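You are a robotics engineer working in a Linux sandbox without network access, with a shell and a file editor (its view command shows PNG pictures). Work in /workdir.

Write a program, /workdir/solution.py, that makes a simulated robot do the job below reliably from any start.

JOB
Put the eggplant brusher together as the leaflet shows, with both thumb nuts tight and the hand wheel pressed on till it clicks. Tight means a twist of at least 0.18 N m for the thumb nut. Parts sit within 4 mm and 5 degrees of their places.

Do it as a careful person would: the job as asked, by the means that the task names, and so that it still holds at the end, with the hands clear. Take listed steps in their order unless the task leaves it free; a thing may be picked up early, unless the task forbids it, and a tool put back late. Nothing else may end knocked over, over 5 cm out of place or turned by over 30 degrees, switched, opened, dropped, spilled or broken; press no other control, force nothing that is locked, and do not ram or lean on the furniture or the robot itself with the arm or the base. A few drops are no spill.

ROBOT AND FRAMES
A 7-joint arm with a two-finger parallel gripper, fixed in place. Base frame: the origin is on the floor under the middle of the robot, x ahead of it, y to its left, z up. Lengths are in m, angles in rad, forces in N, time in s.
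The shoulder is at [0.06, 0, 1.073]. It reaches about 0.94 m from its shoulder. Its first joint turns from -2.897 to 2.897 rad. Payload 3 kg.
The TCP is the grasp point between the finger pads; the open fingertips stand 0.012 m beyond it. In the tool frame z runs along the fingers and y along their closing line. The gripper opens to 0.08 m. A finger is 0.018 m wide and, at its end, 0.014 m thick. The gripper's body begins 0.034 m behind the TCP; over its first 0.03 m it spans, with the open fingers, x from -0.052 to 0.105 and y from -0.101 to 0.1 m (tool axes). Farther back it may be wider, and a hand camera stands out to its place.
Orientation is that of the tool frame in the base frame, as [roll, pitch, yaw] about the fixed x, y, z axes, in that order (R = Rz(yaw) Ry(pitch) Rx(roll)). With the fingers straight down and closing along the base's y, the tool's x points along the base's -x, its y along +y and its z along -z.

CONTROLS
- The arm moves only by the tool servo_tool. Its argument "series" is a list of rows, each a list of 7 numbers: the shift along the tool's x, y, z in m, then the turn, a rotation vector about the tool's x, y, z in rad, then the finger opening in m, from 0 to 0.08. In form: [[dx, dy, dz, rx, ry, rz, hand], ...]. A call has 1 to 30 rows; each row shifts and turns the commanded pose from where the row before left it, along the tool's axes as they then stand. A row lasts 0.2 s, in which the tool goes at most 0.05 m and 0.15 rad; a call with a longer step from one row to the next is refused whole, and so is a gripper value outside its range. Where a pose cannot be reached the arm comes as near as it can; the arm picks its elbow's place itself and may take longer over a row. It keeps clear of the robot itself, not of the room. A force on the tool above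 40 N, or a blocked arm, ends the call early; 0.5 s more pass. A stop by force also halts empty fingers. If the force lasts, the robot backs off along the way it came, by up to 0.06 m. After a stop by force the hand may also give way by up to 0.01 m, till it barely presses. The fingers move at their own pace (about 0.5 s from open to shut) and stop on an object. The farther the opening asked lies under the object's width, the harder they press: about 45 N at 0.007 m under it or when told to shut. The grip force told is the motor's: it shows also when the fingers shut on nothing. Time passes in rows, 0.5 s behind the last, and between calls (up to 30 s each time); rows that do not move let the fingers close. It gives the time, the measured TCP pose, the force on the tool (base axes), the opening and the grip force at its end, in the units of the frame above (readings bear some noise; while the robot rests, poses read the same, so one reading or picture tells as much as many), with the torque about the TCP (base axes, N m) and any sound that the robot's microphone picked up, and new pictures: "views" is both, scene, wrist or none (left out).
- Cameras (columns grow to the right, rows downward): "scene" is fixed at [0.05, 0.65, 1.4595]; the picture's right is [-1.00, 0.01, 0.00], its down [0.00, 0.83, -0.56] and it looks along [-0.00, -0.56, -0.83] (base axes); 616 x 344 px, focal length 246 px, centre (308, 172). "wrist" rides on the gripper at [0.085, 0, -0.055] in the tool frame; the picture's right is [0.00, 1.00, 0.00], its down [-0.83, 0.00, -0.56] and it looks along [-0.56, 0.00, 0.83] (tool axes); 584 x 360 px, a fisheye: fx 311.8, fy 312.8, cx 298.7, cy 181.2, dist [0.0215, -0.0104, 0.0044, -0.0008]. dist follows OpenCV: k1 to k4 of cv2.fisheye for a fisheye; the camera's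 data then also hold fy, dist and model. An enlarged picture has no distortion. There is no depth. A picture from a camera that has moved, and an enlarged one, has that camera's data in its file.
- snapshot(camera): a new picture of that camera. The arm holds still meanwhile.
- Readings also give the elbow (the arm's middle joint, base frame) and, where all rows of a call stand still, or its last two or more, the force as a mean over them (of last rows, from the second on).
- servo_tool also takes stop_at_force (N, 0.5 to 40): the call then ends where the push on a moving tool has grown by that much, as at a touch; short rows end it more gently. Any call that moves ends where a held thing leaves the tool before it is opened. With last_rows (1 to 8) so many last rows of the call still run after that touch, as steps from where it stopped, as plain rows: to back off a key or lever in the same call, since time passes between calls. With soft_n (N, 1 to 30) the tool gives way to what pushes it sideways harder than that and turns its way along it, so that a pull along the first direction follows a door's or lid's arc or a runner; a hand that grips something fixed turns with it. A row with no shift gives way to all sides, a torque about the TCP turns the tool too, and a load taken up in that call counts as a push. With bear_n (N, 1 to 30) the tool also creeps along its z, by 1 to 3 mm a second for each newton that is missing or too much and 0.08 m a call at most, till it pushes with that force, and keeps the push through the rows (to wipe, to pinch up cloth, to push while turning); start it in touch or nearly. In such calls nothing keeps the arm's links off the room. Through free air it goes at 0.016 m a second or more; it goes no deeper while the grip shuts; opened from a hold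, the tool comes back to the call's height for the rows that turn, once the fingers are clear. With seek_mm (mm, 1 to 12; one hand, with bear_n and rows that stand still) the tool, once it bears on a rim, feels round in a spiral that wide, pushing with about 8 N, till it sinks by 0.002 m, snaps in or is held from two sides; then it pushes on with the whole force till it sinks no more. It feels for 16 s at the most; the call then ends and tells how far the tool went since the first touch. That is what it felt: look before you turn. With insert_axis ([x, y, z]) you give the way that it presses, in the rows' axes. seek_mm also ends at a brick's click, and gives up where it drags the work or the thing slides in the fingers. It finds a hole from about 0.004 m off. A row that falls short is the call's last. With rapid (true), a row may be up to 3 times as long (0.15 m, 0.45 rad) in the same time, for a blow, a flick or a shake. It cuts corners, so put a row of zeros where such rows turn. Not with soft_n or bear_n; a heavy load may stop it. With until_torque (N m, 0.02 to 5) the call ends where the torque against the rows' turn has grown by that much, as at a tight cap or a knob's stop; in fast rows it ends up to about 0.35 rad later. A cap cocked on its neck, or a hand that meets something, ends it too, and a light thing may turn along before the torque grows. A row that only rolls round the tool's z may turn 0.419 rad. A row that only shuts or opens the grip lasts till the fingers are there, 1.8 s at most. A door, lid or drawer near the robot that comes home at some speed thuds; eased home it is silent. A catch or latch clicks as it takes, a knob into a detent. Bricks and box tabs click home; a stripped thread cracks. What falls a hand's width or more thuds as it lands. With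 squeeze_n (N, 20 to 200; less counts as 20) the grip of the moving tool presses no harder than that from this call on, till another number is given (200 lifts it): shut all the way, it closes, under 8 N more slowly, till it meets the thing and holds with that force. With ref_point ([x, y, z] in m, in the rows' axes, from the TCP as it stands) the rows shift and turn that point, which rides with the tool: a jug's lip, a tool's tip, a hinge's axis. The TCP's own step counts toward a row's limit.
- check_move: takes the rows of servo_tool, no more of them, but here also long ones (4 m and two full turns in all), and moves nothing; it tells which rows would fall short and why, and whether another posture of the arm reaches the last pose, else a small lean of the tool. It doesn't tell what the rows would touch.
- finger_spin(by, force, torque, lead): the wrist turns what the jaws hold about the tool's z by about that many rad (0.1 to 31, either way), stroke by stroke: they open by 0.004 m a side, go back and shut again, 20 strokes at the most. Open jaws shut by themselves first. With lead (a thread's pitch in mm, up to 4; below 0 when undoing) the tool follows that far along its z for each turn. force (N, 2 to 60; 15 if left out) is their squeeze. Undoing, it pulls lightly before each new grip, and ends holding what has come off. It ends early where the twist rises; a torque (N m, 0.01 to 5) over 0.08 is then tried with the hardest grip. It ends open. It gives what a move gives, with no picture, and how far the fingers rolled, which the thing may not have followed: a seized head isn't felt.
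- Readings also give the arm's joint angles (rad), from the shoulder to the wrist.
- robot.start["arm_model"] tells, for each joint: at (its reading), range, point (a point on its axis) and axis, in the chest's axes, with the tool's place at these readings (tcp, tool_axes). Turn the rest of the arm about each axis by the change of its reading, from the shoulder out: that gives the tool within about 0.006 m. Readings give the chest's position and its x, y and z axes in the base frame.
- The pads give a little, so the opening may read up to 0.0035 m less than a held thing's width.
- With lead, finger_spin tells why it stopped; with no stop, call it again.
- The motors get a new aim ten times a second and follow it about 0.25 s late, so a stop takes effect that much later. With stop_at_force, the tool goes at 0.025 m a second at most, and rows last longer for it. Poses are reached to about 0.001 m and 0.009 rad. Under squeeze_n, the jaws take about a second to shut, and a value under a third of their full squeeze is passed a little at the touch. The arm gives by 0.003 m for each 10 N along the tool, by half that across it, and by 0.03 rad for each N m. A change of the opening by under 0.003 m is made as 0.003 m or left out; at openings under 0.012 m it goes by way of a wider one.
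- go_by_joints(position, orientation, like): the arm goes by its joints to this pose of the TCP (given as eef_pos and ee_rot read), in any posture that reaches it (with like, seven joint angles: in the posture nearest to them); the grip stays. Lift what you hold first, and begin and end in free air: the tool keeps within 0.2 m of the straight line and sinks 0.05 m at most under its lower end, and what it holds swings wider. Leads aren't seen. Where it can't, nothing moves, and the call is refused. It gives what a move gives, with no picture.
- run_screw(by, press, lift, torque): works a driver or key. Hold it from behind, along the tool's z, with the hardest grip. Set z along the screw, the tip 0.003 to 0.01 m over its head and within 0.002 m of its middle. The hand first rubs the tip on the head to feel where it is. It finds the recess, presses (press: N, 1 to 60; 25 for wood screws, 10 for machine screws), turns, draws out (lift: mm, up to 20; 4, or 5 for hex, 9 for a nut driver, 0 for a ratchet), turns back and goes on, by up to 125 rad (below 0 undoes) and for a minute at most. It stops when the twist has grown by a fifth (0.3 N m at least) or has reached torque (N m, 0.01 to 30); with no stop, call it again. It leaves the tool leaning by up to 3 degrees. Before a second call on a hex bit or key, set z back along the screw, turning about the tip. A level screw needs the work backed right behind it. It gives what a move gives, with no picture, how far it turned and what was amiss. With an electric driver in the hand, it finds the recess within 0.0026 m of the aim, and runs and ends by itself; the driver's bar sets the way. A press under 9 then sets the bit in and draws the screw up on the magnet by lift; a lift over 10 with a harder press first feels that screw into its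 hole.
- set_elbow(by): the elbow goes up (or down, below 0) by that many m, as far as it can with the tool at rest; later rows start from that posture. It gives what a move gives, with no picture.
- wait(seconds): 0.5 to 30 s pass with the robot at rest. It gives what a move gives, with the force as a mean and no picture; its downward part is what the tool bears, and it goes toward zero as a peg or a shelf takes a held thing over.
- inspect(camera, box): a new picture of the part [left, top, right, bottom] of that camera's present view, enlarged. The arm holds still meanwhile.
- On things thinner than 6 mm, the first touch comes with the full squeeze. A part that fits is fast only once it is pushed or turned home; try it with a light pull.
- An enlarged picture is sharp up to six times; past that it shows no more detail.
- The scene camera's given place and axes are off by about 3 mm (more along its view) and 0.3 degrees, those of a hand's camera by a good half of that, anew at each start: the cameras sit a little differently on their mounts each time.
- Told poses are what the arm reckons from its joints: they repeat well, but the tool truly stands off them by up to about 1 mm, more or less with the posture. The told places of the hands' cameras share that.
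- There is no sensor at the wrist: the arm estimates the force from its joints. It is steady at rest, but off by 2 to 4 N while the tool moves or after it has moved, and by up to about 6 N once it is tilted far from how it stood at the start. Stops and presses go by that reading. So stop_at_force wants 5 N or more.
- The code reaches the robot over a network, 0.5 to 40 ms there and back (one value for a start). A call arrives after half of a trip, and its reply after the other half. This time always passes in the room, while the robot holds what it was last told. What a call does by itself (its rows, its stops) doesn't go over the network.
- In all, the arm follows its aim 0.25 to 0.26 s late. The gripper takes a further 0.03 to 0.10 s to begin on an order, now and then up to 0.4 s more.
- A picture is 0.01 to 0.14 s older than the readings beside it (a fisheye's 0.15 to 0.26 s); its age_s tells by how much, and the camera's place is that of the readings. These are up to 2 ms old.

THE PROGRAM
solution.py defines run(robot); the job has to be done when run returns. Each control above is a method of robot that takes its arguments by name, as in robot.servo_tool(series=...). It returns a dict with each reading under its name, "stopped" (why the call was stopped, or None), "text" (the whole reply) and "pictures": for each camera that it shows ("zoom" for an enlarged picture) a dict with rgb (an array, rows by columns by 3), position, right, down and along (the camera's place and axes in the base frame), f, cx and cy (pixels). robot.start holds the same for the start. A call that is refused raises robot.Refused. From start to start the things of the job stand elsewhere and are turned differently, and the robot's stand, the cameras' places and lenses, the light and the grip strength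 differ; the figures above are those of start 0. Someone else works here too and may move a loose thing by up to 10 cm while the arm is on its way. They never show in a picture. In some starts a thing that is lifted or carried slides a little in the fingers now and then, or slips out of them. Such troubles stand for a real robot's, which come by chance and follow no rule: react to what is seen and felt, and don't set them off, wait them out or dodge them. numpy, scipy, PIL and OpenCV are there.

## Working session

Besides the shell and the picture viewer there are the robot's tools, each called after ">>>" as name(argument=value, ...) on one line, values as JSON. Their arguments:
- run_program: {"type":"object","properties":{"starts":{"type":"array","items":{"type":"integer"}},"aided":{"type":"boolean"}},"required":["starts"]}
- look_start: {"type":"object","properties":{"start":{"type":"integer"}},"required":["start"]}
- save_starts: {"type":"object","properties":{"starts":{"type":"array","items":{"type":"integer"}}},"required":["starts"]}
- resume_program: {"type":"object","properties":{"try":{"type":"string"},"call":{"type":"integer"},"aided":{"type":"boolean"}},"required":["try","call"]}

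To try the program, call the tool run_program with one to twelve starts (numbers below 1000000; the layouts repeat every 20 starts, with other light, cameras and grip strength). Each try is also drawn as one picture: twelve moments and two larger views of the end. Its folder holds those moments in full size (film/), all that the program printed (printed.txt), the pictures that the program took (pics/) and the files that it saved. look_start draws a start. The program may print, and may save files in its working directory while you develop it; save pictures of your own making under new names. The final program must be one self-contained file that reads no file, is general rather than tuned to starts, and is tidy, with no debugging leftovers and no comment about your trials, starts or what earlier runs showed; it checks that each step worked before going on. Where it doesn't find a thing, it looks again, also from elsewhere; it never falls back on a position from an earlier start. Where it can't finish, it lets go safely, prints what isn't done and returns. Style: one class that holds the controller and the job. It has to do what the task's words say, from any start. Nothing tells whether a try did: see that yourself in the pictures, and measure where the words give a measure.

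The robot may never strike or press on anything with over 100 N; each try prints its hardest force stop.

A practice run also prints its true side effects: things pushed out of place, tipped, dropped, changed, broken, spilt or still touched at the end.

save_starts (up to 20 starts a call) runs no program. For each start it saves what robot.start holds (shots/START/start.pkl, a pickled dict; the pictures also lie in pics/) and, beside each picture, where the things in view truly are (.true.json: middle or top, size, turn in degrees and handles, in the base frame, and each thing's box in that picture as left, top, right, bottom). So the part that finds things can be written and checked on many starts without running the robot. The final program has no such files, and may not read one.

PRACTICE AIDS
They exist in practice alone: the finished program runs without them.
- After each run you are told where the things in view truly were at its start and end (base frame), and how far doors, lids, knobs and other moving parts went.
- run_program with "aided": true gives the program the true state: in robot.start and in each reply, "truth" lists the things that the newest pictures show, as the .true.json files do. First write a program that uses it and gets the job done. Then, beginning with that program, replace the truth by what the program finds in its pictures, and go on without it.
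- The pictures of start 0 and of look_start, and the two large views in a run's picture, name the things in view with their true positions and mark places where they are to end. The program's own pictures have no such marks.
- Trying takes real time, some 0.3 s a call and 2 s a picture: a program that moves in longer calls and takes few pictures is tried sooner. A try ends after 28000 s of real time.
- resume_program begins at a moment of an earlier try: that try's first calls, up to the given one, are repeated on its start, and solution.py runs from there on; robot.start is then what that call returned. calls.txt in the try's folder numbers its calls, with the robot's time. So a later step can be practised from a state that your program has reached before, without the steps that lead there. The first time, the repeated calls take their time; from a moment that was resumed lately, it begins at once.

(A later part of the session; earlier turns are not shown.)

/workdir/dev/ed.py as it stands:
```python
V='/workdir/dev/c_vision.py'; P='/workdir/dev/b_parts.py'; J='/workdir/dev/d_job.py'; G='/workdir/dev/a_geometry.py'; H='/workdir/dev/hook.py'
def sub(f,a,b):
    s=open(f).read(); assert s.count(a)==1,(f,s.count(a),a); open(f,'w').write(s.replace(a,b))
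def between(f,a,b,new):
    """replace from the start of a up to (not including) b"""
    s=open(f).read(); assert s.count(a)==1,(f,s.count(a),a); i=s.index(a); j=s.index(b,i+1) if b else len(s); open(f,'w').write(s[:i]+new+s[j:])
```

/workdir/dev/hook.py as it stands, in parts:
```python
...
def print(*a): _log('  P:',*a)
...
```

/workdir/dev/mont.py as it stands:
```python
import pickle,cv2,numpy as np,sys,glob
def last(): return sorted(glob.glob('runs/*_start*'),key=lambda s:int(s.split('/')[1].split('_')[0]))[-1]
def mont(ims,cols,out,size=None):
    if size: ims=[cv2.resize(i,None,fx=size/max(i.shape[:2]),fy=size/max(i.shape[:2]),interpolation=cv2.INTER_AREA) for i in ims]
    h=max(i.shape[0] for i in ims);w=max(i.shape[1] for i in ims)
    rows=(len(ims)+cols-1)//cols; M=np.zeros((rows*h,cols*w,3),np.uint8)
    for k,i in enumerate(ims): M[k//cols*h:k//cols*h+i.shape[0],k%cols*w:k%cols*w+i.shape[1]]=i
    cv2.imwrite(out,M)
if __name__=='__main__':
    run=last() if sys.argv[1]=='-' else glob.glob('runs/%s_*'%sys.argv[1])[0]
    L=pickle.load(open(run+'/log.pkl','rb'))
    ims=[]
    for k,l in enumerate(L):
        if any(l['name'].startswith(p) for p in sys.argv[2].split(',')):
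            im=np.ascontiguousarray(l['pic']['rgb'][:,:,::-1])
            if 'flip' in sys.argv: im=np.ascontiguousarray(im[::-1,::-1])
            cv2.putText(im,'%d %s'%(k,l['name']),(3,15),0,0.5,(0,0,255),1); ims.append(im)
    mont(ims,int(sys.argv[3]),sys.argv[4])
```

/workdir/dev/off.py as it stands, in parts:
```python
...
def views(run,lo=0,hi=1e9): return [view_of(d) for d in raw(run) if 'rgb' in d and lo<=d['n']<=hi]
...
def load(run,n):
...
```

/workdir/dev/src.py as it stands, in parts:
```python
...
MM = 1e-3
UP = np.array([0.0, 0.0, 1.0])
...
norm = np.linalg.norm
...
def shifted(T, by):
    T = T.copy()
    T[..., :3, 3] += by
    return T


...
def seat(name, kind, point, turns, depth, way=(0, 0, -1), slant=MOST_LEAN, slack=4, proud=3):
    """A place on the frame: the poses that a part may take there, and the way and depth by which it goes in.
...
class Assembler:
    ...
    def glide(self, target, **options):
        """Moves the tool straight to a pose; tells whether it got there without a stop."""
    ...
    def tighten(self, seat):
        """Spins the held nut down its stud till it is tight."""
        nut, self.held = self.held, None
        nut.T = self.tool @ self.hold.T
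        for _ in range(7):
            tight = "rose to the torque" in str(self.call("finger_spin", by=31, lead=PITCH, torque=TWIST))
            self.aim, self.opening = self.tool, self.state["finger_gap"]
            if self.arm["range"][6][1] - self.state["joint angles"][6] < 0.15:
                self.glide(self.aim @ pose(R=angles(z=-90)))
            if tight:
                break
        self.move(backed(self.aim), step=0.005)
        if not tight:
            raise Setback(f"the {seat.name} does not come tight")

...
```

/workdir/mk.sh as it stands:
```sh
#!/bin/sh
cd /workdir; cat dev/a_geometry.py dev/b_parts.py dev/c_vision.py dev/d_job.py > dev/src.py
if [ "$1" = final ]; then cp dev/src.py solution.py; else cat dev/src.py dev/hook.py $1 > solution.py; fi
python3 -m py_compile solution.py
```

```bash
cd /workdir && sed -n 95,215p dev/b_parts.py; cat dev/pics.py; ls runs/064_start437 runs/064_start437/film
```

```text
    bulk = [(-70.5, 70.5, -44.5, 44.5, 0, 1)]
    holds = []
    for s in (1, -1):
        bulk += [(-70.5, 70.5, s * 43.5, s * 44.5, 0, 22), (s * 69.5, s * 70.5, -44.5, 44.5, 0, 22)]
        holds += grips(3, [(x, s * 44, z, abs(x) / 2 + 3 * (z - 17)) for x in (0, 15, -15, 30, -30, 45, -45)
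                           for z in (17, 20)], (0, 180))
        holds += grips(3, [(s * 70, y, 19, 25 + abs(y) / 2) for y in (0, 20, -20)], (90, 270))
    props = tuple(angles(s * x, s * y) for x, y in ((35, 0), (75, 0), (0, 30), (25, 25), (25, -25)) for s in (1, -1))
    return part("white", [prism(outline, 0, 22)], bulk, 2, props=props, holds=holds, crisp_from=21.5, sag=5)


def brush_part(colour, end):
    driven = end > 107
    steel = [cylinder(5, -92, end, ALONG_X, sides=16)] + [cylinder(8, 97.5, 107.5, ALONG_X, sides=16)] * driven
    bulk = [(-72, 72, -y, y, -z, z) for y, z in ((20.7, 6), (18.5, 12), (12, 18.5), (6, 20.7))]
    points = [(x, 0, z, abs(x) / 2 + z - 3) for x in (0, 15, -15, 30, -30, 45, -45) for z in (3, 6)]
    holds = [g for roll in (0, 10, -10, 20, -20, 30, -30) for g in grips(
        41, [(*angles(x=roll) @ p[:3], p[3]) for p in points], (0, 180), base=angles(x=roll))]
    return part(colour, [cylinder(20.7, -72, 72, ALONG_X)], bulk + [(-92, end, -5, 5, -5, 5)], 3, steel=steel,
                axis=0, twin=pose(R=angles(z=180)) if driven else None, holds=holds)


def keeper_part():
    bulk = [(-9, 9, -45, 45, 8, 20), (-5, 5, 24.2, 33.8, 0, 8), (-5, 5, -33.8, -24.2, 0, 8)]
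    along = (0, 6, -6, 14, -14, 22, -22, 30, -30, 38, -38)
    holds = grips(18, [(0, y, z, abs(y) + 2 * abs(z - 20.5)) for y in along for z in (10, 16, 20.5)], (90, 270))
    holds += grips(18, [(0, y, 4, 20 + abs(y)) for y in along[:7]], (90, 270))
    holds += grips(12, [(x, y, 14, 20) for x in (8, -8) for y in (0, 10, -10)], (0, 180), base=angles(x=90))
    holds += grips(67.6, [(0, 0, z, 30) for z in (-2, -5)], (0, 180))  # over both lugs
    return part("dark", [box(*row) for row in bulk], bulk, 1.5, yaws=360, holes=[hole(4, 20, 1), hole(4, 8, -1)],
                rests=(np.eye(3), angles(x=90), angles(y=90), angles(y=180)),
                twin=drawn(0, 0, 28, angles(y=180)), holds=holds, slide=47)


def nut_part():
    bulk = [(-13.3, 13.3, -6, 6, 4, 16), (-6, 6, -13.3, 13.3, 4, 16), (-10, 10, -10, 10, 4, 16), (-7, 7, -7, 7, 0, 4)]
    holds = [g for z, back, cost in ((10, 6, 0), (10, 9, 8), (5, 9, 20))
             for g in grips(26.5, [(0, 0, z, cost)], range(0, 360, 10), back=back)]
    return part("brass", [cylinder(13.2, 4, 16), cylinder(8, 0, 4)], bulk, 1.5, yaws=360, axis=2, holds=holds,
                rests=(np.eye(3), angles(y=90), angles(y=180), angles(y=45)),
                steady=15, holes=[hole(3.3, 16, 1), hole(3.3, 0, -1)], twin=drawn(0, 0, 20, angles(y=180)))


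def wheel_part():
    bulk = [(0, 19, -y, y, -z, z) for y, z in ((27, 9), (23.5, 16), (16, 23.5), (9, 27))]
    places = (9, 2, 0), (13, 2, 5), (5, 2, 5), (13, 6, 15), (5, 6, 15)
    holds = [g for roll, (x, back, cost) in product(range(0, 360, 15), places)
             for g in grips(53.5, [(x, 0, 0, cost)], (0, 180), angles(x=roll), back)]
    return part("red", [cylinder(26.8, 0, 16, ALONG_X, sides=32), cylinder(24, 16, 19, ALONG_X, sides=32)], bulk, 2,
                rests=(np.eye(3), angles(y=-90), angles(y=90)), yaws=360, holes=[hole(5.1, 0, -1, ALONG_X)],
                axis=0, twin=drawn(19, 0, 0, angles(z=180)), holds=holds, steady=8)


def guard_part():
    bulk = [(-83, 83, -2.5, 2.5, 0, 85)]
    places = list(product((*range(-65, 66, 20), 75, -75), (72, 79)))
    holds = [g for side, heading in ((-1, 0), (1, 180))  # held off its middle, the camera sees one end whole
             for g in grips(5, [(side * x, 0, z, abs(x - 35) / 2 + z - 72) for x, z in places], [heading])]
    return part("orange", [box(-82.6, 82.6, -2.45, 2.45, 0.3, 84.7)], bulk, 4, fewest=20,
                rests=(np.eye(3), angles(x=90)), holds=holds)


def plain_part(colour, bulk):
    return part(colour, [box(*bulk[0])], bulk, 5)


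ALONG_X = np.array([[0.0, 0, 1], [1, 0, 0], [0, 1, 0]])
PARTS = {
    "frame": frame_part(),
    "guard": guard_part(),
    "wheel": wheel_part(),
    "drive brush": brush_part("yellow", 122.5),
    "short brush": brush_part("white", 92),
    "pan": pan_part(),
    "keeper": keeper_part(),
    "nut": nut_part(),
    "board": plain_part("wood", [(-165, 165, -47, 47, 0, 8), (-59, 59, 23, 39, 0, 24), (115, 145, -28, 20, 0, 18)]),
    "packet": plain_part("print", [(-26, 26, -40, 40, 0, 18)]),
}
WRIST = blocks([(-80, 80, -80, 80, -75, 75)])
LEAFLET = plain_part("any", [(-215, 215, 0, 6, 0, 315)])
ROLLER_REST = plain_part("wood", [(-75, 75, -58, 58, 0, 13)])


def seat(name, kind, point, turns, depth, way=(0, 0, -1), slant=MOST_LEAN, slack=4, proud=3):
    """A place on the frame: the poses that a part may take there, and the way and depth by which it goes in.

    slant: how far the fingers may be off plumb there. slack: how far short the hand may bring it.
    proud: how far short it may be seen to sit in the end.
    """
    return Bag(name=name, kind=PARTS[kind], poses=np.array([drawn(*point, R) for R in turns]),
               depth=depth * MM, way=np.array(way, float), entry=np.array(way) * -(depth + 8) * MM,
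               slant=slant, slack=slack * MM, proud=proud * MM)


def off_line(seat, T):
    """How far a pose on the frame lies off the line along which a part enters its seat."""
    return norm(np.cross((T - seat.poses[0])[:3, 3], seat.way))


EITHER_WAY = [angles(z=0), angles(z=180)]
ROLLED = [angles(x=a) for a in range(-40, 41, 10)]
ANY_HEADING = [angles(z=a) for a in range(0, 360, 30)]
SEATS = [
    seat("dirt pan", "pan", (0, 0, 10), EITHER_WAY, 6, slack=6, proud=0.7),  # between the ribs, not on one
    seat("drive brush", "drive brush", (0, -29, 60), ROLLED, 19),
    seat("short brush", "short brush", (0, 29, 60), [a @ b for a, b in product(EITHER_WAY, ROLLED)], 19),
    seat("right keeper", "keeper", (87, 0, 66), EITHER_WAY, 28, slack=6),
    seat("left keeper", "keeper", (-87, 0, 66), EITHER_WAY, 28, slack=6),
    seat("right thumb nut", "nut", (87, 0, 86), ANY_HEADING, 16, slant=4, slack=11),
    seat("left thumb nut", "nut", (-87, 0, 86), ANY_HEADING, 16, slant=4, slack=11),
    seat("hand wheel", "wheel", (107.5, -29, 60), [angles(x=a) for a in range(0, 360, 15)], 15, (-1, 0, 0), slack=10),
    seat("splash guard", "guard", (0, 60, 30), EITHER_WAY, 44, slack=6),
]
KIT = ["frame", "guard", "board", "wheel", "drive brush", "short brush", "pan", "keeper", "keeper", "nut", "nut",
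       "packet", "packet"]

import json,glob,sys,cv2,numpy as np; sys.path.insert(0,'/workdir/dev')
from mont import mont
def pics(run):
    d=glob.glob('/workdir/runs/%s*'%run)[0]; ns=[int(l.split()[0]) for l in open(d+'/calls.txt') if 'inspect' in l]
    out={}
    for n,f in zip(ns,sorted(glob.glob(d+'/pics/*zoom.png'))):
        p=json.load(open(f[:-3]+'json')); p['rgb']=np.ascontiguousarray(cv2.imread(f)[:,:,::-1]); out[n]=p
    return out
if __name__=='__main__':
    P=pics(sys.argv[1]); ims=[]
    for n in map(int,sys.argv[2].split(',')):
        im=np.ascontiguousarray(P[n]['rgb'][:,:,::-1]); cv2.putText(im,str(n),(3,25),0,1,(0,0,255),2); ims.append(im)
    mont(ims,int(sys.argv[3]),'/workdir/v/a.png',int(sys.argv[4]))
runs/064_start437:
calls.txt
film
film.png
pics
printed.txt
solution.py

runs/064_start437/film:
00_0s.png
01_26s.png
02_59s.png
03_93s.png
04_127s.png
05_164s.png
06_223s.png
07_296s.png
08_370s.png
09_463s.png
10_805s.png
11_981s.png
```

View /workdir/runs/064_start437/film.png

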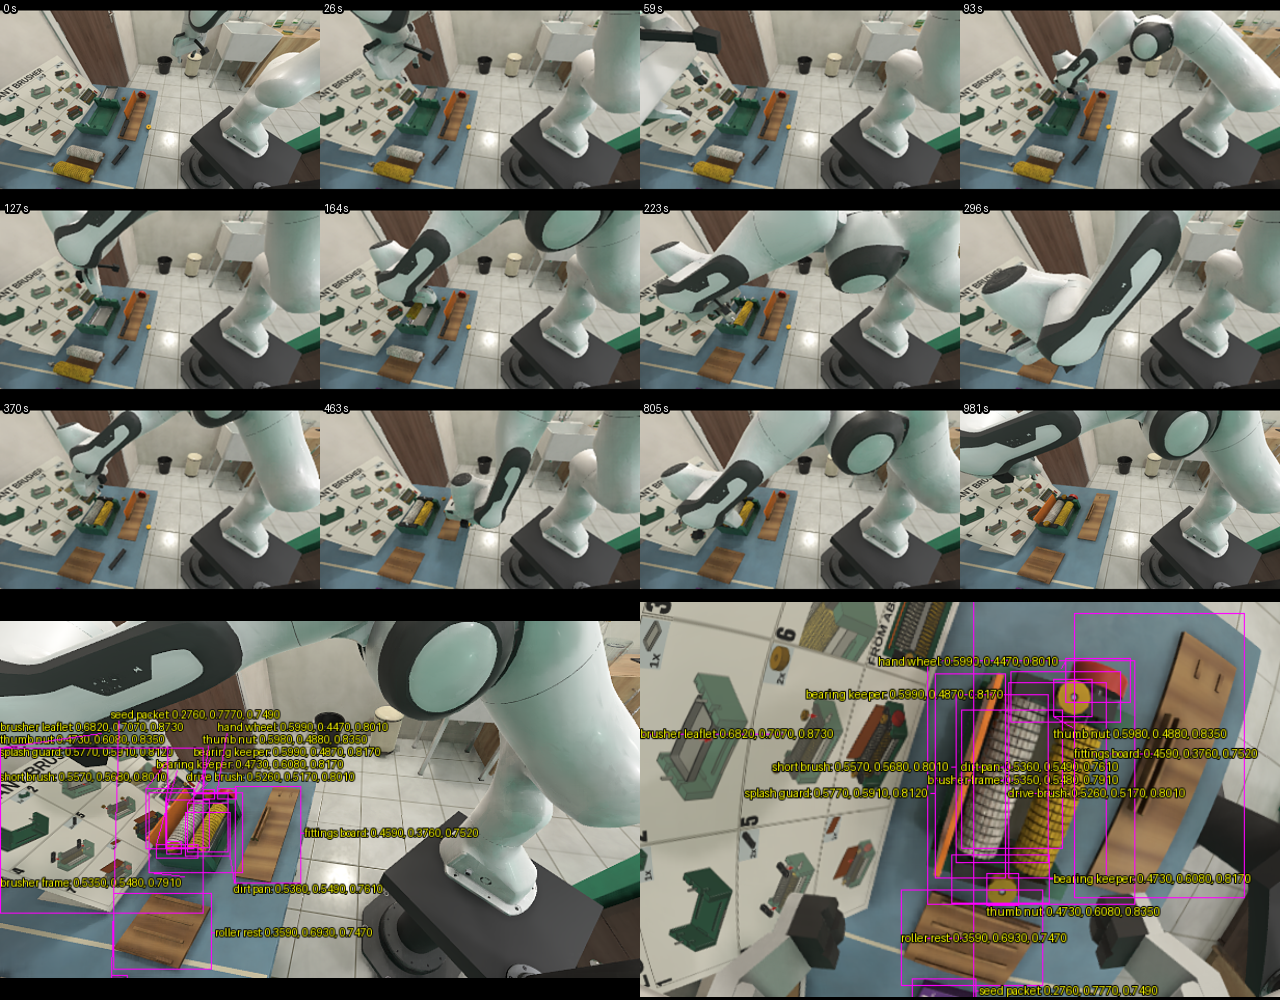

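```bash
cd /workdir && awk '$1>=170 && $1<=300' runs/064_start437/calls.txt | cut -c1-110 | grep -v "wait" | awk '{printf "%s | ", $0} NR%3==0{print ""}' | cut -c1-260 | head -50
```

```text
170 280.1 s servo_tool | 171 281.6 s servo_tool | 172 282.8 s servo_tool | 
173 296.2 s servo_tool | 174 297.6 s go_by_joints | 176 298.6 s inspect | 
177 302.0 s go_by_joints | 179 303.1 s inspect | 180 311.8 s servo_tool | 
181 314.8 s go_by_joints | 182 315.7 s servo_tool | 184 316.7 s inspect | 
185 319.5 s servo_tool | 186 322.2 s servo_tool | 187 322.9 s servo_tool | 
188 324.2 s servo_tool | 189 325.7 s servo_tool | 190 327.0 s servo_tool | 
191 329.4 s servo_tool | 192 330.8 s go_by_joints | 194 331.8 s inspect | 
195 335.3 s go_by_joints | 197 336.3 s inspect | 198 339.7 s servo_tool | 
199 341.1 s go_by_joints | 200 342.1 s servo_tool | 202 343.2 s inspect | 
203 345.6 s servo_tool | 204 347.1 s servo_tool | 205 348.2 s servo_tool | 
207 349.2 s inspect | 208 351.3 s servo_tool | 209 355.8 s servo_tool | 
211 356.9 s inspect | 213 358.0 s inspect | 214 359.0 s servo_tool | 
215 360.5 s servo_tool | 217 361.5 s inspect | 218 362.5 s servo_tool | 
219 366.9 s servo_tool | 220 368.0 s servo_tool | 221 369.6 s servo_tool | 
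222 370.5 s servo_tool | 223 371.8 s servo_tool | 224 378.4 s go_by_joints | 
226 379.4 s inspect | 227 382.9 s go_by_joints | 229 383.9 s inspect | 
230 385.1 s servo_tool | 231 388.6 s go_by_joints | 233 389.6 s inspect | 
234 393.1 s go_by_joints | 236 394.1 s inspect | 237 397.2 s servo_tool | 
238 398.3 s go_by_joints | 239 399.2 s servo_tool | 241 400.2 s inspect | 
242 402.4 s servo_tool | 243 403.9 s servo_tool | 244 405.0 s servo_tool | 
246 406.0 s inspect | 247 408.2 s servo_tool | 248 412.3 s servo_tool | 
250 413.3 s inspect | 252 414.5 s inspect | 253 415.6 s servo_tool | 
254 417.3 s servo_tool | 256 418.3 s inspect | 257 419.4 s servo_tool | 
258 423.6 s servo_tool | 259 424.8 s servo_tool | 260 426.3 s servo_tool | 
261 427.2 s servo_tool | 262 428.3 s servo_tool | 263 430.6 s go_by_joints | 
265 431.6 s inspect | 266 435.1 s go_by_joints | 268 436.1 s inspect | 
269 438.2 s servo_tool | 270 441.8 s go_by_joints | 272 442.8 s inspect | 
273 446.4 s go_by_joints | 275 447.4 s inspect | 276 451.5 s servo_tool | 
277 452.9 s go_by_joints | 278 454.0 s servo_tool | 280 455.0 s inspect | 
281 457.4 s servo_tool | 282 459.0 s servo_tool | 283 460.1 s servo_tool | 
285 461.1 s inspect | 286 463.3 s servo_tool | 287 469.6 s servo_tool | 
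289 470.7 s inspect | 291 471.9 s inspect | 292 472.9 s servo_tool | 
293 474.4 s servo_tool | 295 475.4 s inspect | 296 476.3 s servo_tool | 
297 478.7 s servo_tool | 298 548.0 s finger_spin | 299 625.7 s finger_spin | 
300 627.3 s servo_tool | 
```

```bash
cd /workdir && awk '$1>=300 && /inspect/{printf "%s ", $1}' runs/064_start437/calls.txt; python3 dev/pics.py 064_start437 226,229,265,268,289,295,303,306 4 400
```

```text
305 308 312 315 320 325 330 332 336 347 350 354 357 362 367 371 373 377 387 390 394 397 402 407 412 414 418 423 426 429 436 439 Traceback (most recent call last):
  File "/workdir/dev/pics.py", line 12, in <module>
    im=np.ascontiguousarray(P[n]['rgb'][:,:,::-1]); cv2.putText(im,str(n),(3,25),0,1,(0,0,255),2); ims.append(im)
                            ~^^^
KeyError: 303
```

View /workdir/v/a.png

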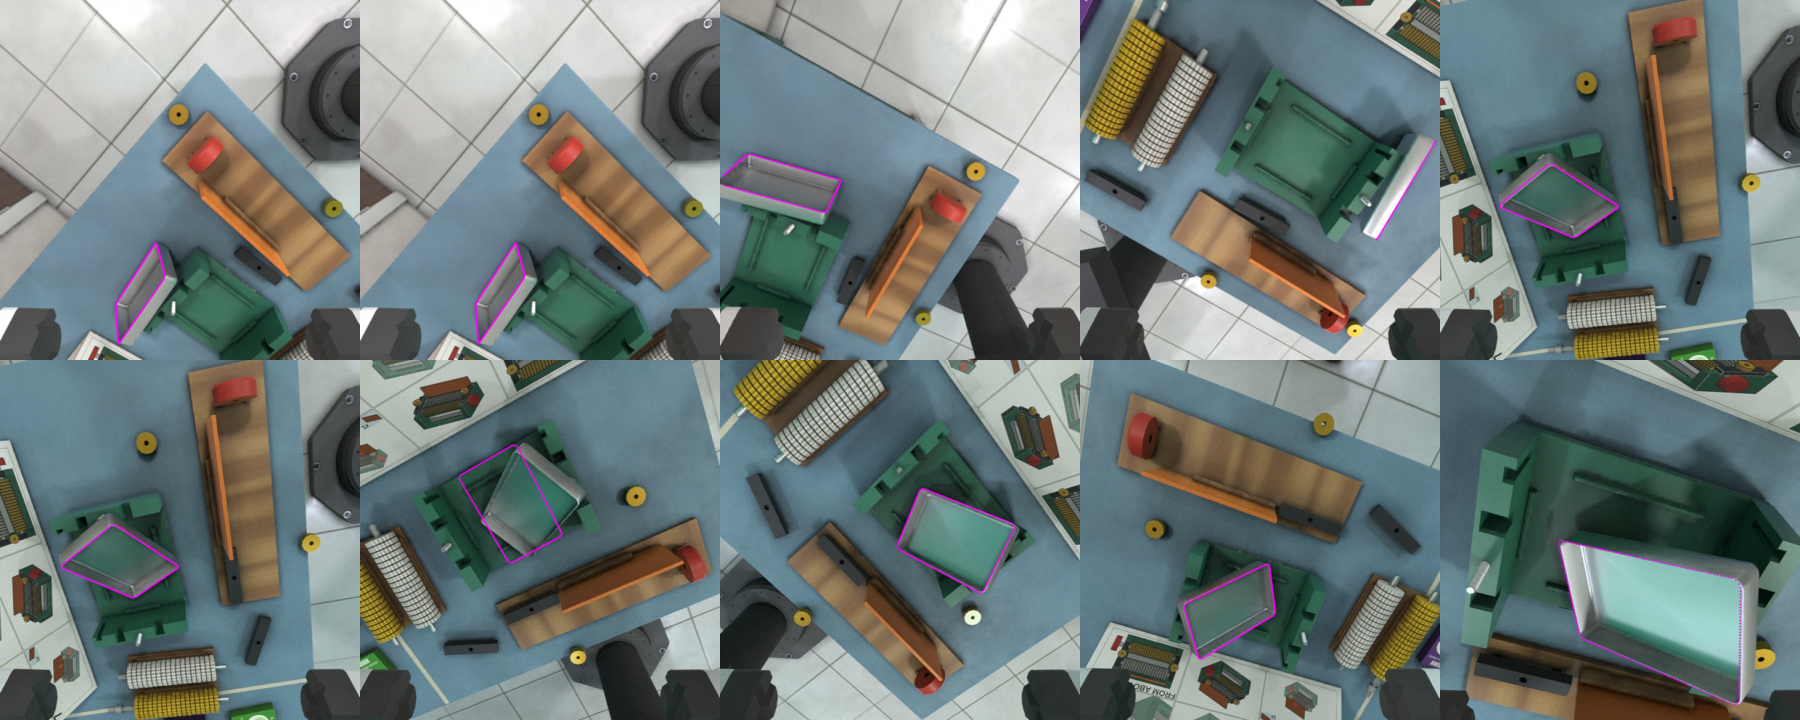

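```bash
cd /workdir && python3 dev/pics.py 064_start437 226,229,289,295,305,308,394,397 4 450
```

```text
(no output)
```

View /workdir/v/a.png

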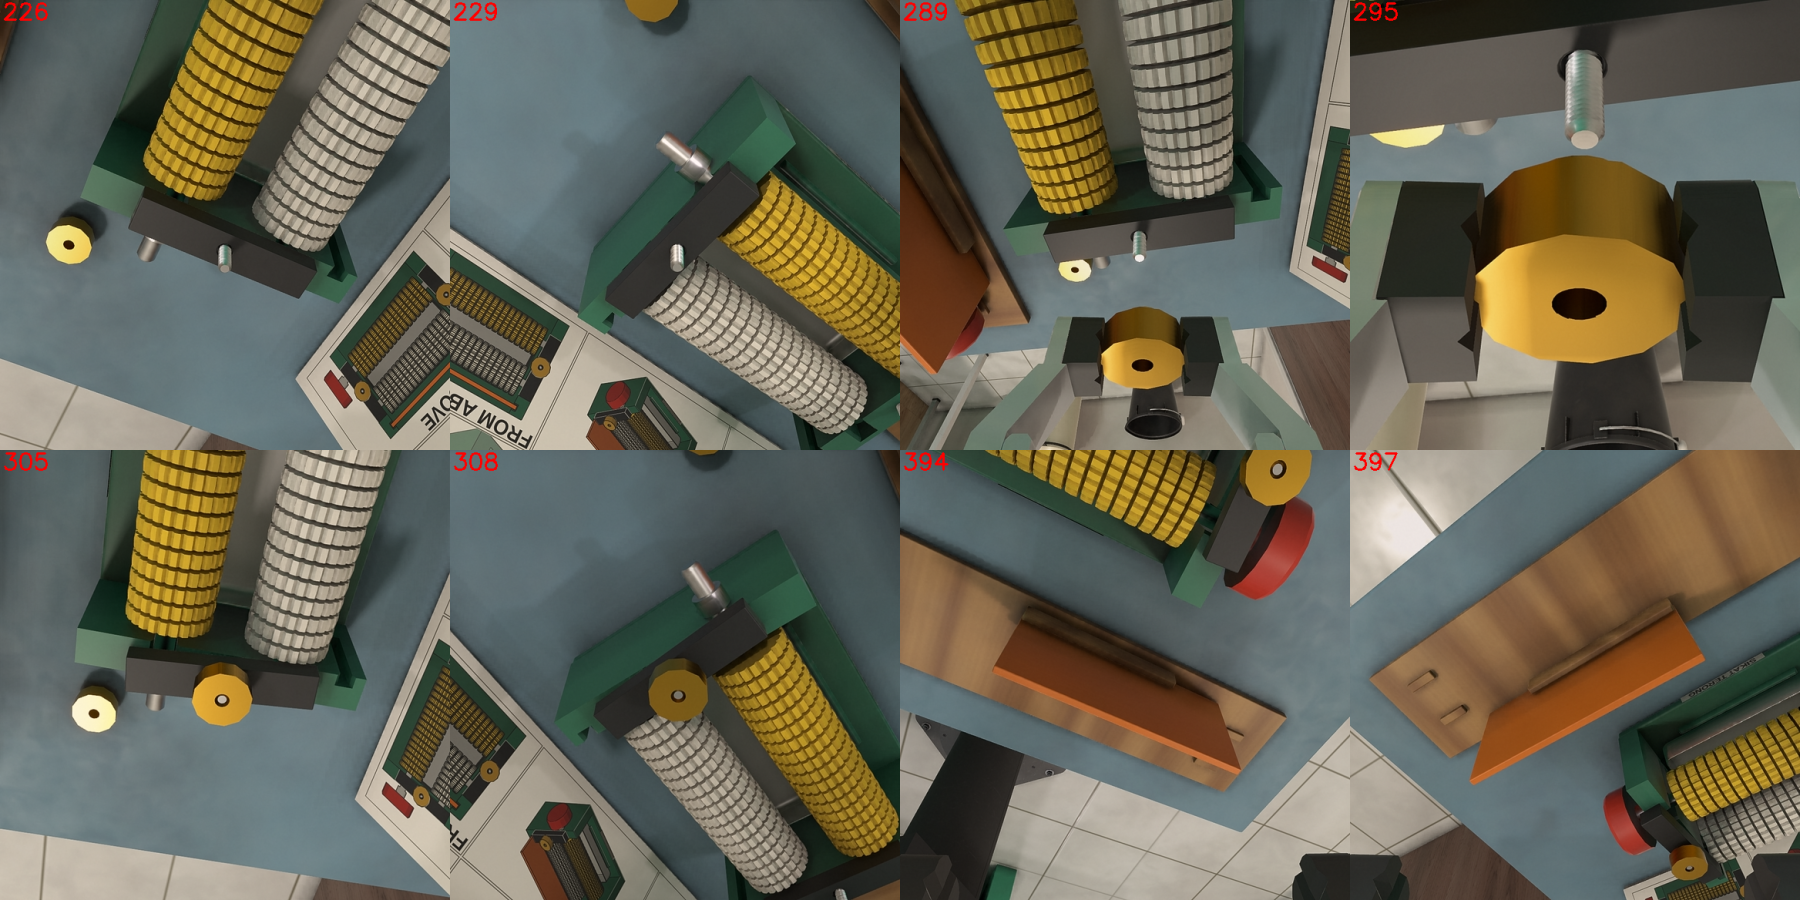

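```bash
cd /workdir && export OMP_NUM_THREADS=1 && grep -h -A8 "right thumb nut try 0" runs/063_start417/log.txt | cut -c1-100 | head -3; grep -h "finger_spin\|^insert\|^tighten" runs/063_start417/log.txt | cut -c1-330 | tail -14; cat > dev/sk.py <<'E'
import pickle,glob,os,re,numpy as np
out=[]
for d in sorted(glob.glob('/workdir/runs/0[3-6]*')):
    if not os.path.exists(d+'/views.pkl'): continue
    try: r=[x for x in pickle.load(open(d+'/views.pkl','rb')) if x.get('truth') and 'load' in x]
    except Exception: continue
    log=open(d+'/log.txt').read()
    spins=[(int(n),float(z)) for n,z in re.findall(r'#(\d+) finger_spin:.*? z ([0-9.]+) gap',log)]
    for k in (1,2):
        after=[x for x in r if x['load'].count('nut')==k]; before=[x for x in r if x['load'].count('nut')==k-1 and x['held'] and x['held'][0]=='nut']
        if not after or not before: continue
        def skew(x):
            F=dict(x['things'])['frame']; p=(F@[87e-3*(1 if k==1 else -1),0,.077,1])[:3]
            t=min(x['truth']['bearing keeper'],key=lambda t:np.linalg.norm(p-t['centre']))
            if np.linalg.norm(p-t['centre'])>0.01: return np.nan
            return (t['turn']-x['truth']['brusher frame'][0]['turn']+90)%180-90
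        last=[x for x in r if x['n']<after[0]['n']][-1]
        try: sp=[z for n,z in spins if before[-1]['n']<n<after[0]['n']]; out.append((os.path.basename(d),k,skew(before[-1]),skew(last),(sp[-1]-last['bench']-0.086-0.012)*1000,len(sp)))
        except Exception as e: pass
pickle.dump(out,open('/workdir/v/sk.pkl','wb'))
a=np.array([o[2:] for o in out],float); a=a[~np.isnan(a).any(1)]; print(len(a))
print('after',np.unique(a[:,1].round(),return_counts=True)); print('change',np.unique((a[:,1]-a[:,0]).round(),return_counts=True)); print('tip gap',np.percentile(a[:,2],[0,2,10,50,90,100]).round(1))
for o in sorted(out,key=lambda o:-abs(np.nan_to_num(o[3]-o[2])))[:10]: print(o[0],o[1],np.round(o[2:],1))
for o in sorted(out,key=lambda o:o[4])[:10]: print('low',o[0],o[1],np.round(o[2:],1))
E
python3 - <<'E'
import pickle
x=pickle.load(open('/workdir/runs/063_start417/views.pkl','rb'))[-1]; print(x['truth']['bearing keeper'][0])
E
python3 dev/sk.py
```

```text
--- right thumb nut try 0 at #246
plan_seat #246-246 0.2s nut cost 9 lean 2/0 at [ 0.  0. 19.] margin 12.0/8.0
plan_seat #246-246 0.8s nut cost 7 lean 6/0 at [ 0.  0. 16.] margin 12.0/8.0
insert #235-236 0.0s short 0.7 force [0.3, -0.3, 1.1]
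insert #274-275 0.0s short 7.5 force [-0.4, -1.7, 0.3]
   #276 finger_spin: fingers rolled: 17.977 / strokes: 7 / j [ 0.91  0.84 -0.23  1.4   0.22  0.93  1.92] z 0.8470 gap 38.7
   #277 finger_spin: fingers rolled: 15.708 / strokes: 6 / j [ 0.87  0.84 -0.18  1.41  0.18  0.92  1.94] z 0.8458 gap 38.7
   #279 finger_spin STOP the twist at the wrist rose to the torque asked for
   #279 finger_spin: fingers rolled: 4.102 / strokes: 4 / j [ 0.69  0.83  0.06  1.41 -0.04  0.9   0.79] z 0.8445 gap 39.0
tighten #275-280 0.1s 
insert #342-343 0.0s short 6.9 force [-1.7, -0.2, 0.7]
   #344 finger_spin: fingers rolled: 20.595 / strokes: 7 / j [ 1.13  0.86 -0.2   1.38  0.19  0.92  2.  ] z 0.8458 gap 41.5
   #346 finger_spin: fingers rolled: 17.104 / strokes: 6 / j [ 1.06  0.86 -0.12  1.36  0.1   0.93  1.88] z 0.8443 gap 41.5
   #347 finger_spin STOP the twist at the wrist rose to the torque asked for
   #347 finger_spin: fingers rolled: 4.66 / strokes: 5 / j [ 0.72  0.89  0.34  1.35 -0.34  0.96 -0.51] z 0.8442 gap 41.5
tighten #343-348 0.1s 
insert #384-385 0.0s short -1.2 force [1.4, -3.0, -0.8]
{'name': 'bearing keeper', 'centre': [0.6, 0.489, 0.817], 'size': [0.018, 0.09, 0.02], 'yaw': -43.0, 'tilt': 0, 'foot_top_z': [0.807, 0.827]}Traceback (most recent call last):
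  File "/workdir/dev/sk.py", line 21, in <module>
    a=np.array([o[2:] for o in out],float); a=a[~np.isnan(a).any(1)]; print(len(a))
                                                 ~~~~~~~~~~~~~~~^^^
    return umr_any(a, axis, dtype, out, keepdims)
numpy.exceptions.AxisError: axis 1 is out of bounds for array of dimension 1
```

```bash
cd /workdir && export OMP_NUM_THREADS=1 && sed -i "s/\['turn'\]/['yaw']/g" dev/sk.py && python3 dev/sk.py
```

```text
189
after (array([-2., -1.,  0.,  1.,  2.,  3.,  4.]), array([  1,  27, 138,  19,   1,   1,   2]))
change (array([-1.,  0.,  1.]), array([ 23, 149,  17]))
tip gap [ 1.3  2.3  4.   5.8  9.  13.3]
031_start247 1 [0.  1.  5.1 2. ]
031_start249 2 [-1.   0.  10.2  2. ]
031_start250 1 [1.  0.  6.4 2. ]
031_start251 1 [ 0.  -1.   6.3  2. ]
031_start252 1 [ 0.  -1.   6.7  3. ]
032_start263 1 [3.  4.  7.2 3. ]
035_start260 1 [1.  0.  4.8 3. ]
035_start266 2 [-1.   0.   6.9  2. ]
036_start277 2 [-1.  0.  7.  3.]
036_start281 1 [ 0.  -1.   5.3  3. ]
low 051_start343 2 [0.  0.  1.3 4. ]
low 056_start396 2 [0.  1.  1.3 3. ]
low 039_start299 1 [0.  0.  1.5 3. ]
low 050_start315 2 [0. 0. 2. 3.]
low 032_start265 1 [0.  0.  2.3 3. ]
low 039_start299 2 [0.  0.  2.3 2. ]
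low 039_start304 1 [1.  1.  2.5 3. ]
low 051_start347 2 [-1.   0.   3.3  3. ]
low 047_start324 1 [0.  0.  3.3 3. ]
low 056_start387 2 [-1.   0.   3.4  3. ]
```

```bash
cd /workdir && sed -n 296,304p runs/064_start437/calls.txt; grep -n "def fingers" -A16 dev/b_parts.py; cat > solution.py <<'E'
import numpy as np
def run(robot):
    def show(tag,s):
        t=robot.snapshot(camera='wrist')
        print(tag,np.round(s['eef_pos'],4),np.round(s['ee_rot'],3),s['finger_gap'],s['force'],s.get('stopped'),s.get('fingers rolled'),[(x['name'],x['centre'],x['yaw'],x['tilt']) for x in t['truth'] if x['name'] in('bearing keeper','thumb nut') and x['centre'][2]>0.8 and x['centre'][0]>0.55])
    show('start',robot.start)
    for i in range(3):
        s=robot.finger_spin(by=31,lead=1.0,torque=0.3); show('spin',s)
        if 'rose to the torque' in str(s['stopped']): break
E
```

```text
296 476.3 s servo_tool
297 478.7 s servo_tool
298 548.0 s finger_spin
299 625.7 s finger_spin
300 627.3 s servo_tool
301 628.4 s servo_tool
302 629.4 s servo_tool
303 630.5 s go_by_joints
304 631.5 s wait
4:def fingers(opening):
5-    half = opening / MM / 2
6-    return [row for s in (1, -1) for row in ((-9, 9, s * half, s * (half + 14), -10, 12),
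7-                                             (-10, 10, s * (half + 4), s * (half + 21), -20, -10),
8-                                             (-11, 11, s * (half + 8), s * (half + 27), -36, -20))]
9-
10-
11-def hand(opening):
12-    return blocks(fingers(opening) + [(-20, 20, -102, 102, -115, -35), (-53, -20, -17, 17, -90, -45),
13-                                      (20, 75, -7, 7, -105, -68), (72, 111, -16, 16, -92, -48),
14-                                      (-50, 50, -50, 50, -260, -95)])
15-
16-
17-def grips(width, points, headings, base=np.eye(3), back=0):
18-    """Grips on a part: at each (x, y, z, cost), closing along each heading, swung round the closing line.
19-
20-    back: how far the TCP stays short of the point, along the fingers.
```

>>> resume_program(try="064_start437", call=297, aided=true)

```text
start 437: the program ran to its end; ended at 647 s after 7 calls; force stops 0; side effects: none; picture: runs/065_start437/film.png
truly, at the start (base frame, m): brusher frame middle [0.537, 0.549, 0.791], turned -43.0 degrees; dirt pan middle [0.707, 0.447, 0.751], turned -37.0 degrees; drive brush middle [0.349, 0.729, 0.769], turned -49.0 degrees; short brush middle [0.381, 0.667, 0.769], turned -49.0 degrees; bearing keeper middle [0.291, 0.544, 0.75], turned 23.0 degrees; bearing keeper middle [0.398, 0.473, 0.758], turned 44.0 degrees; splash guard middle [0.496, 0.382, 0.79], turned -46.0 degrees; thumb nut middle [0.333, 0.368, 0.748], turned -72.0 degrees; thumb nut middle [0.607, 0.389, 0.748], turned -116.0 degrees; hand wheel middle [0.547, 0.28, 0.775], turned -136.0 degrees; fittings board middle [0.459, 0.376, 0.752], turned -46.0 degrees
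truly, at the end (base frame, m): brusher frame middle [0.537, 0.548, 0.791], turned -44.0 degrees; dirt pan middle [0.538, 0.549, 0.761], turned 136.0 degrees; drive brush middle [0.527, 0.517, 0.801], turned -134.0 degrees; short brush middle [0.558, 0.569, 0.801], turned 46.0 degrees; bearing keeper middle [0.475, 0.609, 0.817], turned -44.0 degrees; bearing keeper middle [0.599, 0.489, 0.817], turned 138.0 degrees; splash guard middle [0.496, 0.382, 0.79], turned -46.0 degrees; thumb nut middle [0.599, 0.488, 0.835], turned 86.0 degrees; thumb nut middle [0.607, 0.389, 0.748], turned -116.0 degrees; hand wheel middle [0.547, 0.28, 0.775], turned -136.0 degrees; fittings board middle [0.459, 0.376, 0.752], turned -46.0 degrees; brusher leaflet middle [0.682, 0.707, 0.873], turned -45.0 degrees; roller rest middle [0.359, 0.693, 0.747], turned -49.0 degrees; seed packet middle [0.276, 0.777, 0.749], turned -48.0 degrees
start [0.5973 0.4912 0.8496] [-3.14e+00 -3.00e-03  2.21e+00] 0.0243 [-1.8, -0.1, 2.2] stopped in row 9: the force on the tool changed by as much as was asked; the commanded pose now lies on the row's line, as far along as the tool got None [('bearing keeper', [0.599, 0.489, 0.817], 136.0, 0), ('thumb nut', [0.6, 0.489, 0.841], 104.0, 0)]
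spin [0.5989 0.4881 0.8434] [ 3.131e+00 -2.000e-03  1.859e+00] 0.0388 [-0.8, 0.4, 2.9] None 19.199 [('bearing keeper', [0.599, 0.489, 0.817], 136.0, 0), ('thumb nut', [0.599, 0.488, 0.838], 84.0, 0)]
spin [0.5982 0.4899 0.8397] [-3.141  0.004  2.548] 0.0384 [-2.0, 0.7, 2.3] None 12.706 [('bearing keeper', [0.6, 0.488, 0.817], 136.0, 0), ('thumb nut', [0.6, 0.488, 0.836], 42.0, 0)]
spin [0.599  0.4885 0.8403] [-3.141 -0.005 -2.085] 0.0403 [-2.0, -0.7, 2.4] the twist at the wrist rose to the torque asked for 5.603 [('bearing keeper', [0.599, 0.489, 0.817], 138.0, 0), ('thumb nut', [0.599, 0.488, 0.835], 86.0, 0)]
```

```bash
cd /workdir && cp dev/final_b.py solution.py; awk '/inspect/{printf "%s ", $1}' runs/064_start443/calls.txt | cut -d' ' -f110-; echo; awk '$1>=235 && $1<=330 && !/wait/{printf "%s:%s:%s ", $1,$2,substr($4,1,4)}' runs/064_start432/calls.txt; ls runs/064_start432/film
```

```text
512 515 520 525 529 531 535 545 548 552 555 560 565 569 571 575 580 583 586 593 596 

235:400.4:serv 236:402.6:go_b 237:403.7:serv 239:404.8:insp 240:407.0:serv 241:408.6:serv 242:409.7:serv 244:410.8:insp 245:412.9:serv 246:414.7:serv 247:416.2:serv 248:417.2:serv 249:418.5:serv 250:420.8:go_b 252:421.9:insp 253:423.4:go_b 255:424.5:insp 256:426.0:go_b 258:427.1:insp 259:451.0:serv 260:454.5:go_b 262:455.5:insp 263:459.5:go_b 265:460.6:insp 266:471.9:serv 267:473.0:go_b 268:474.1:serv 270:475.2:insp 271:477.4:serv 272:479.2:serv 273:480.3:serv 275:481.4:insp 276:483.6:serv 277:486.9:serv 278:488.7:serv 279:489.8:serv 280:491.2:serv 281:493.8:go_b 283:494.9:insp 284:496.4:go_b 286:497.5:insp 287:499.0:go_b 289:500.1:insp 290:509.6:go_b 292:510.7:insp 293:515.0:go_b 295:516.1:insp 296:531.1:go_b 298:532.2:insp 299:535.6:go_b 301:536.7:insp 302:540.6:go_b 304:541.7:insp 305:544.2:go_b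 307:545.3:insp 308:567.8:serv 309:573.3:go_b 311:574.4:insp 312:575.7:go_b 314:576.8:insp 315:578.5:go_b 317:579.6:insp 318:602.4:serv 319:610.6:go_b 321:611.7:insp 322:615.6:go_b 324:616.7:insp 325:620.6:serv 326:623.6:go_b 328:624.7:insp 329:626.0:go_b 00_0s.png
01_31s.png
02_82s.png
03_111s.png
04_160s.png
05_207s.png
06_294s.png
07_384s.png
08_537s.png
09_675s.png
10_884s.png
11_956s.png
```

View /workdir/runs/064_start443/film.png

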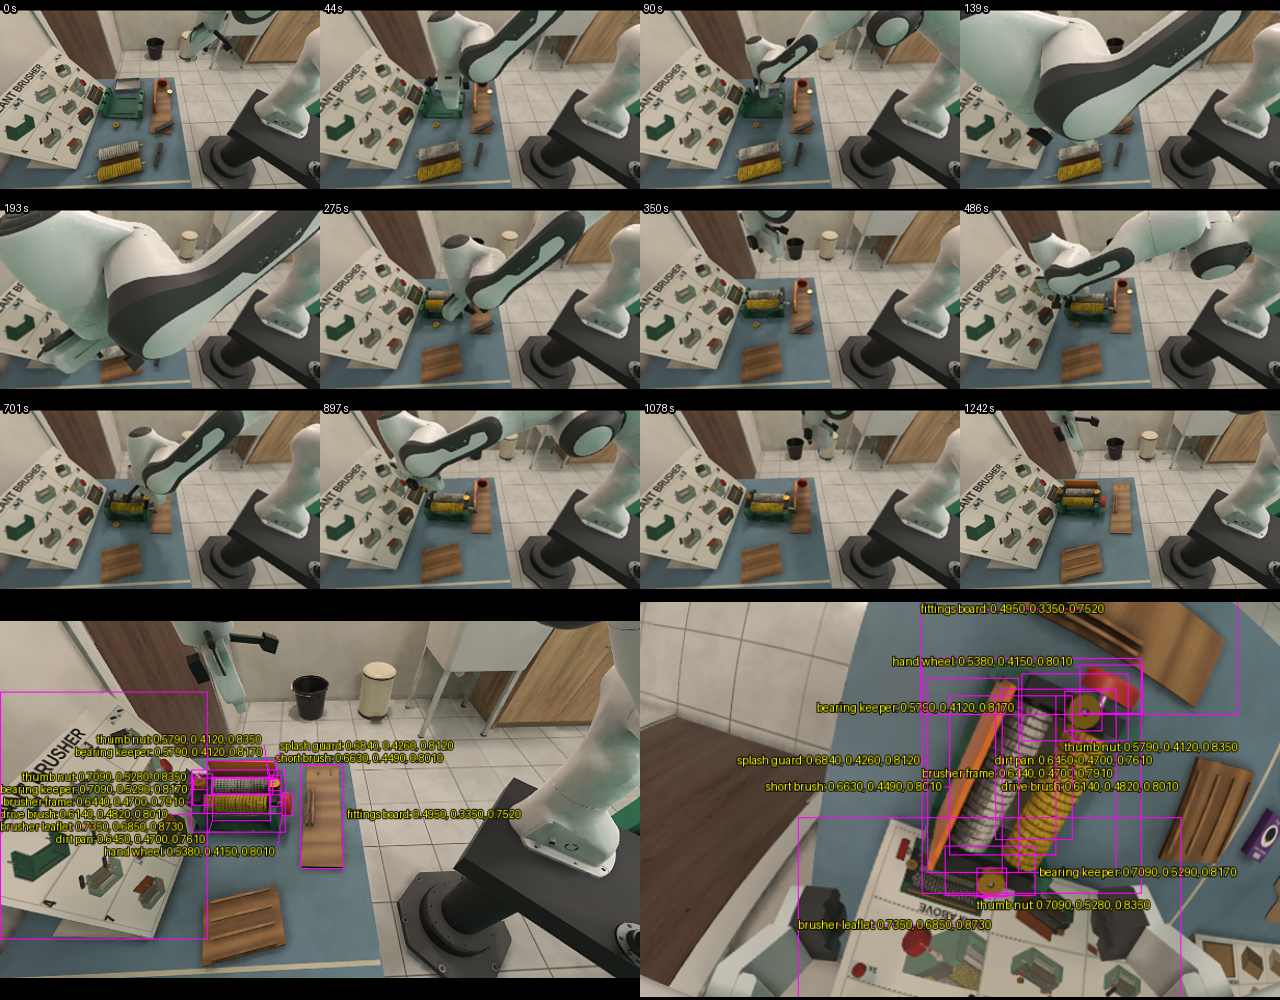

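```bash
cd /workdir && python3 dev/pics.py 064_start443 529,535,545,548 4 400 && cp v/a.png v/b.png && python3 dev/pics.py 064_start432 239,244,252,255,262,265,270,275 4 400 && python3 -c "
import cv2,numpy as np; cv2.imwrite('/workdir/v/a.png',np.vstack([cv2.imread('/workdir/v/b.png'),cv2.imread('/workdir/v/a.png')]))"
```

```text
(no output)
```

View /workdir/v/a.png

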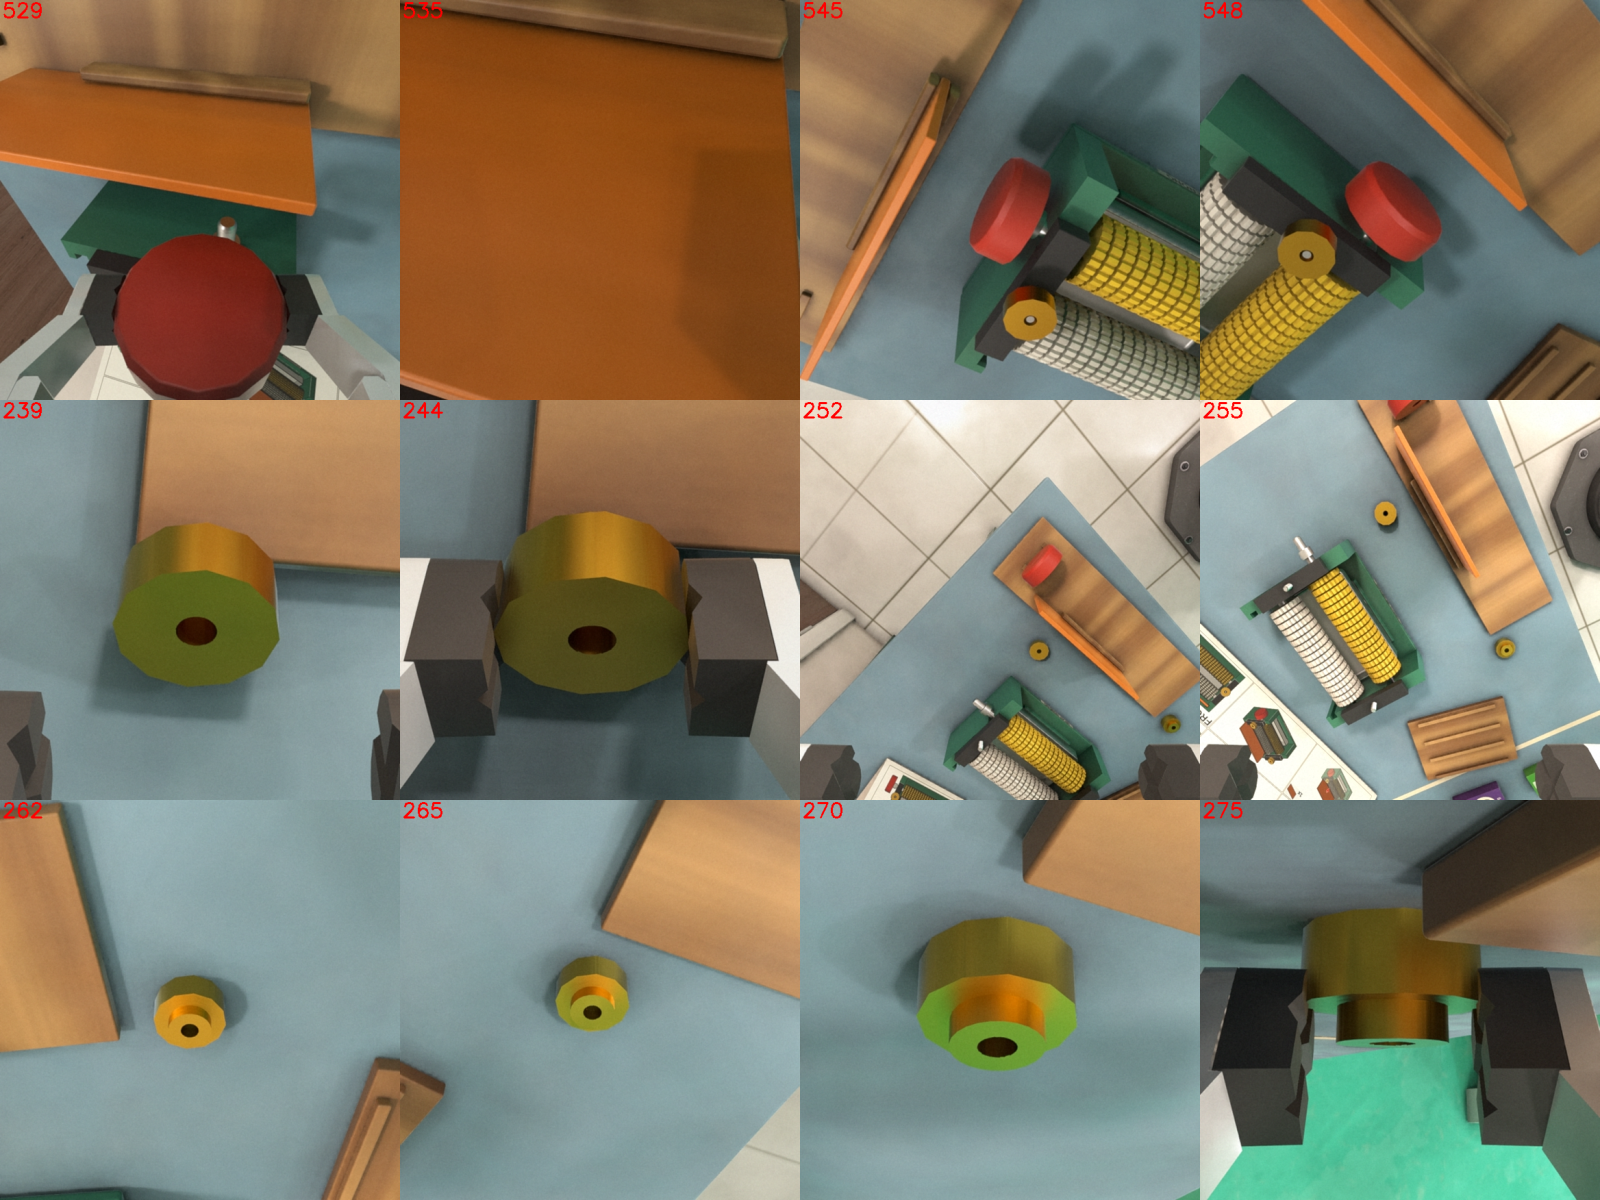

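```bash
cd /workdir && python3 - <<'E'
exec(open('dev/ed.py').read())
sub(J,'''        """Spins the held nut down its stud till it is tight."""
        nut, self.held = self.held, None
        nut.T = self.tool @ self.hold.T
''','''        """Spins the held nut down its stud till it is tight; between spins the hand is lifted clear of the keeper."""
        nut, self.held = self.held, None
        nut.T = self.tool @ self.hold.T
        clear = (self.frame.T @ seat.poses[0])[2, 3] + 0.019
''')
sub(J,'''            self.aim, self.opening = self.tool, self.state["finger_gap"]
''','''            self.aim, self.opening = self.tool, self.state["finger_gap"]
            if not tight and self.aim[2, 3] < clear - MM:
                self.glide(shifted(self.aim, (clear - self.aim[2, 3]) * UP))
''')
E
./mk.sh; awk 'length>120' dev/src.py
```

```text
(no output)
```

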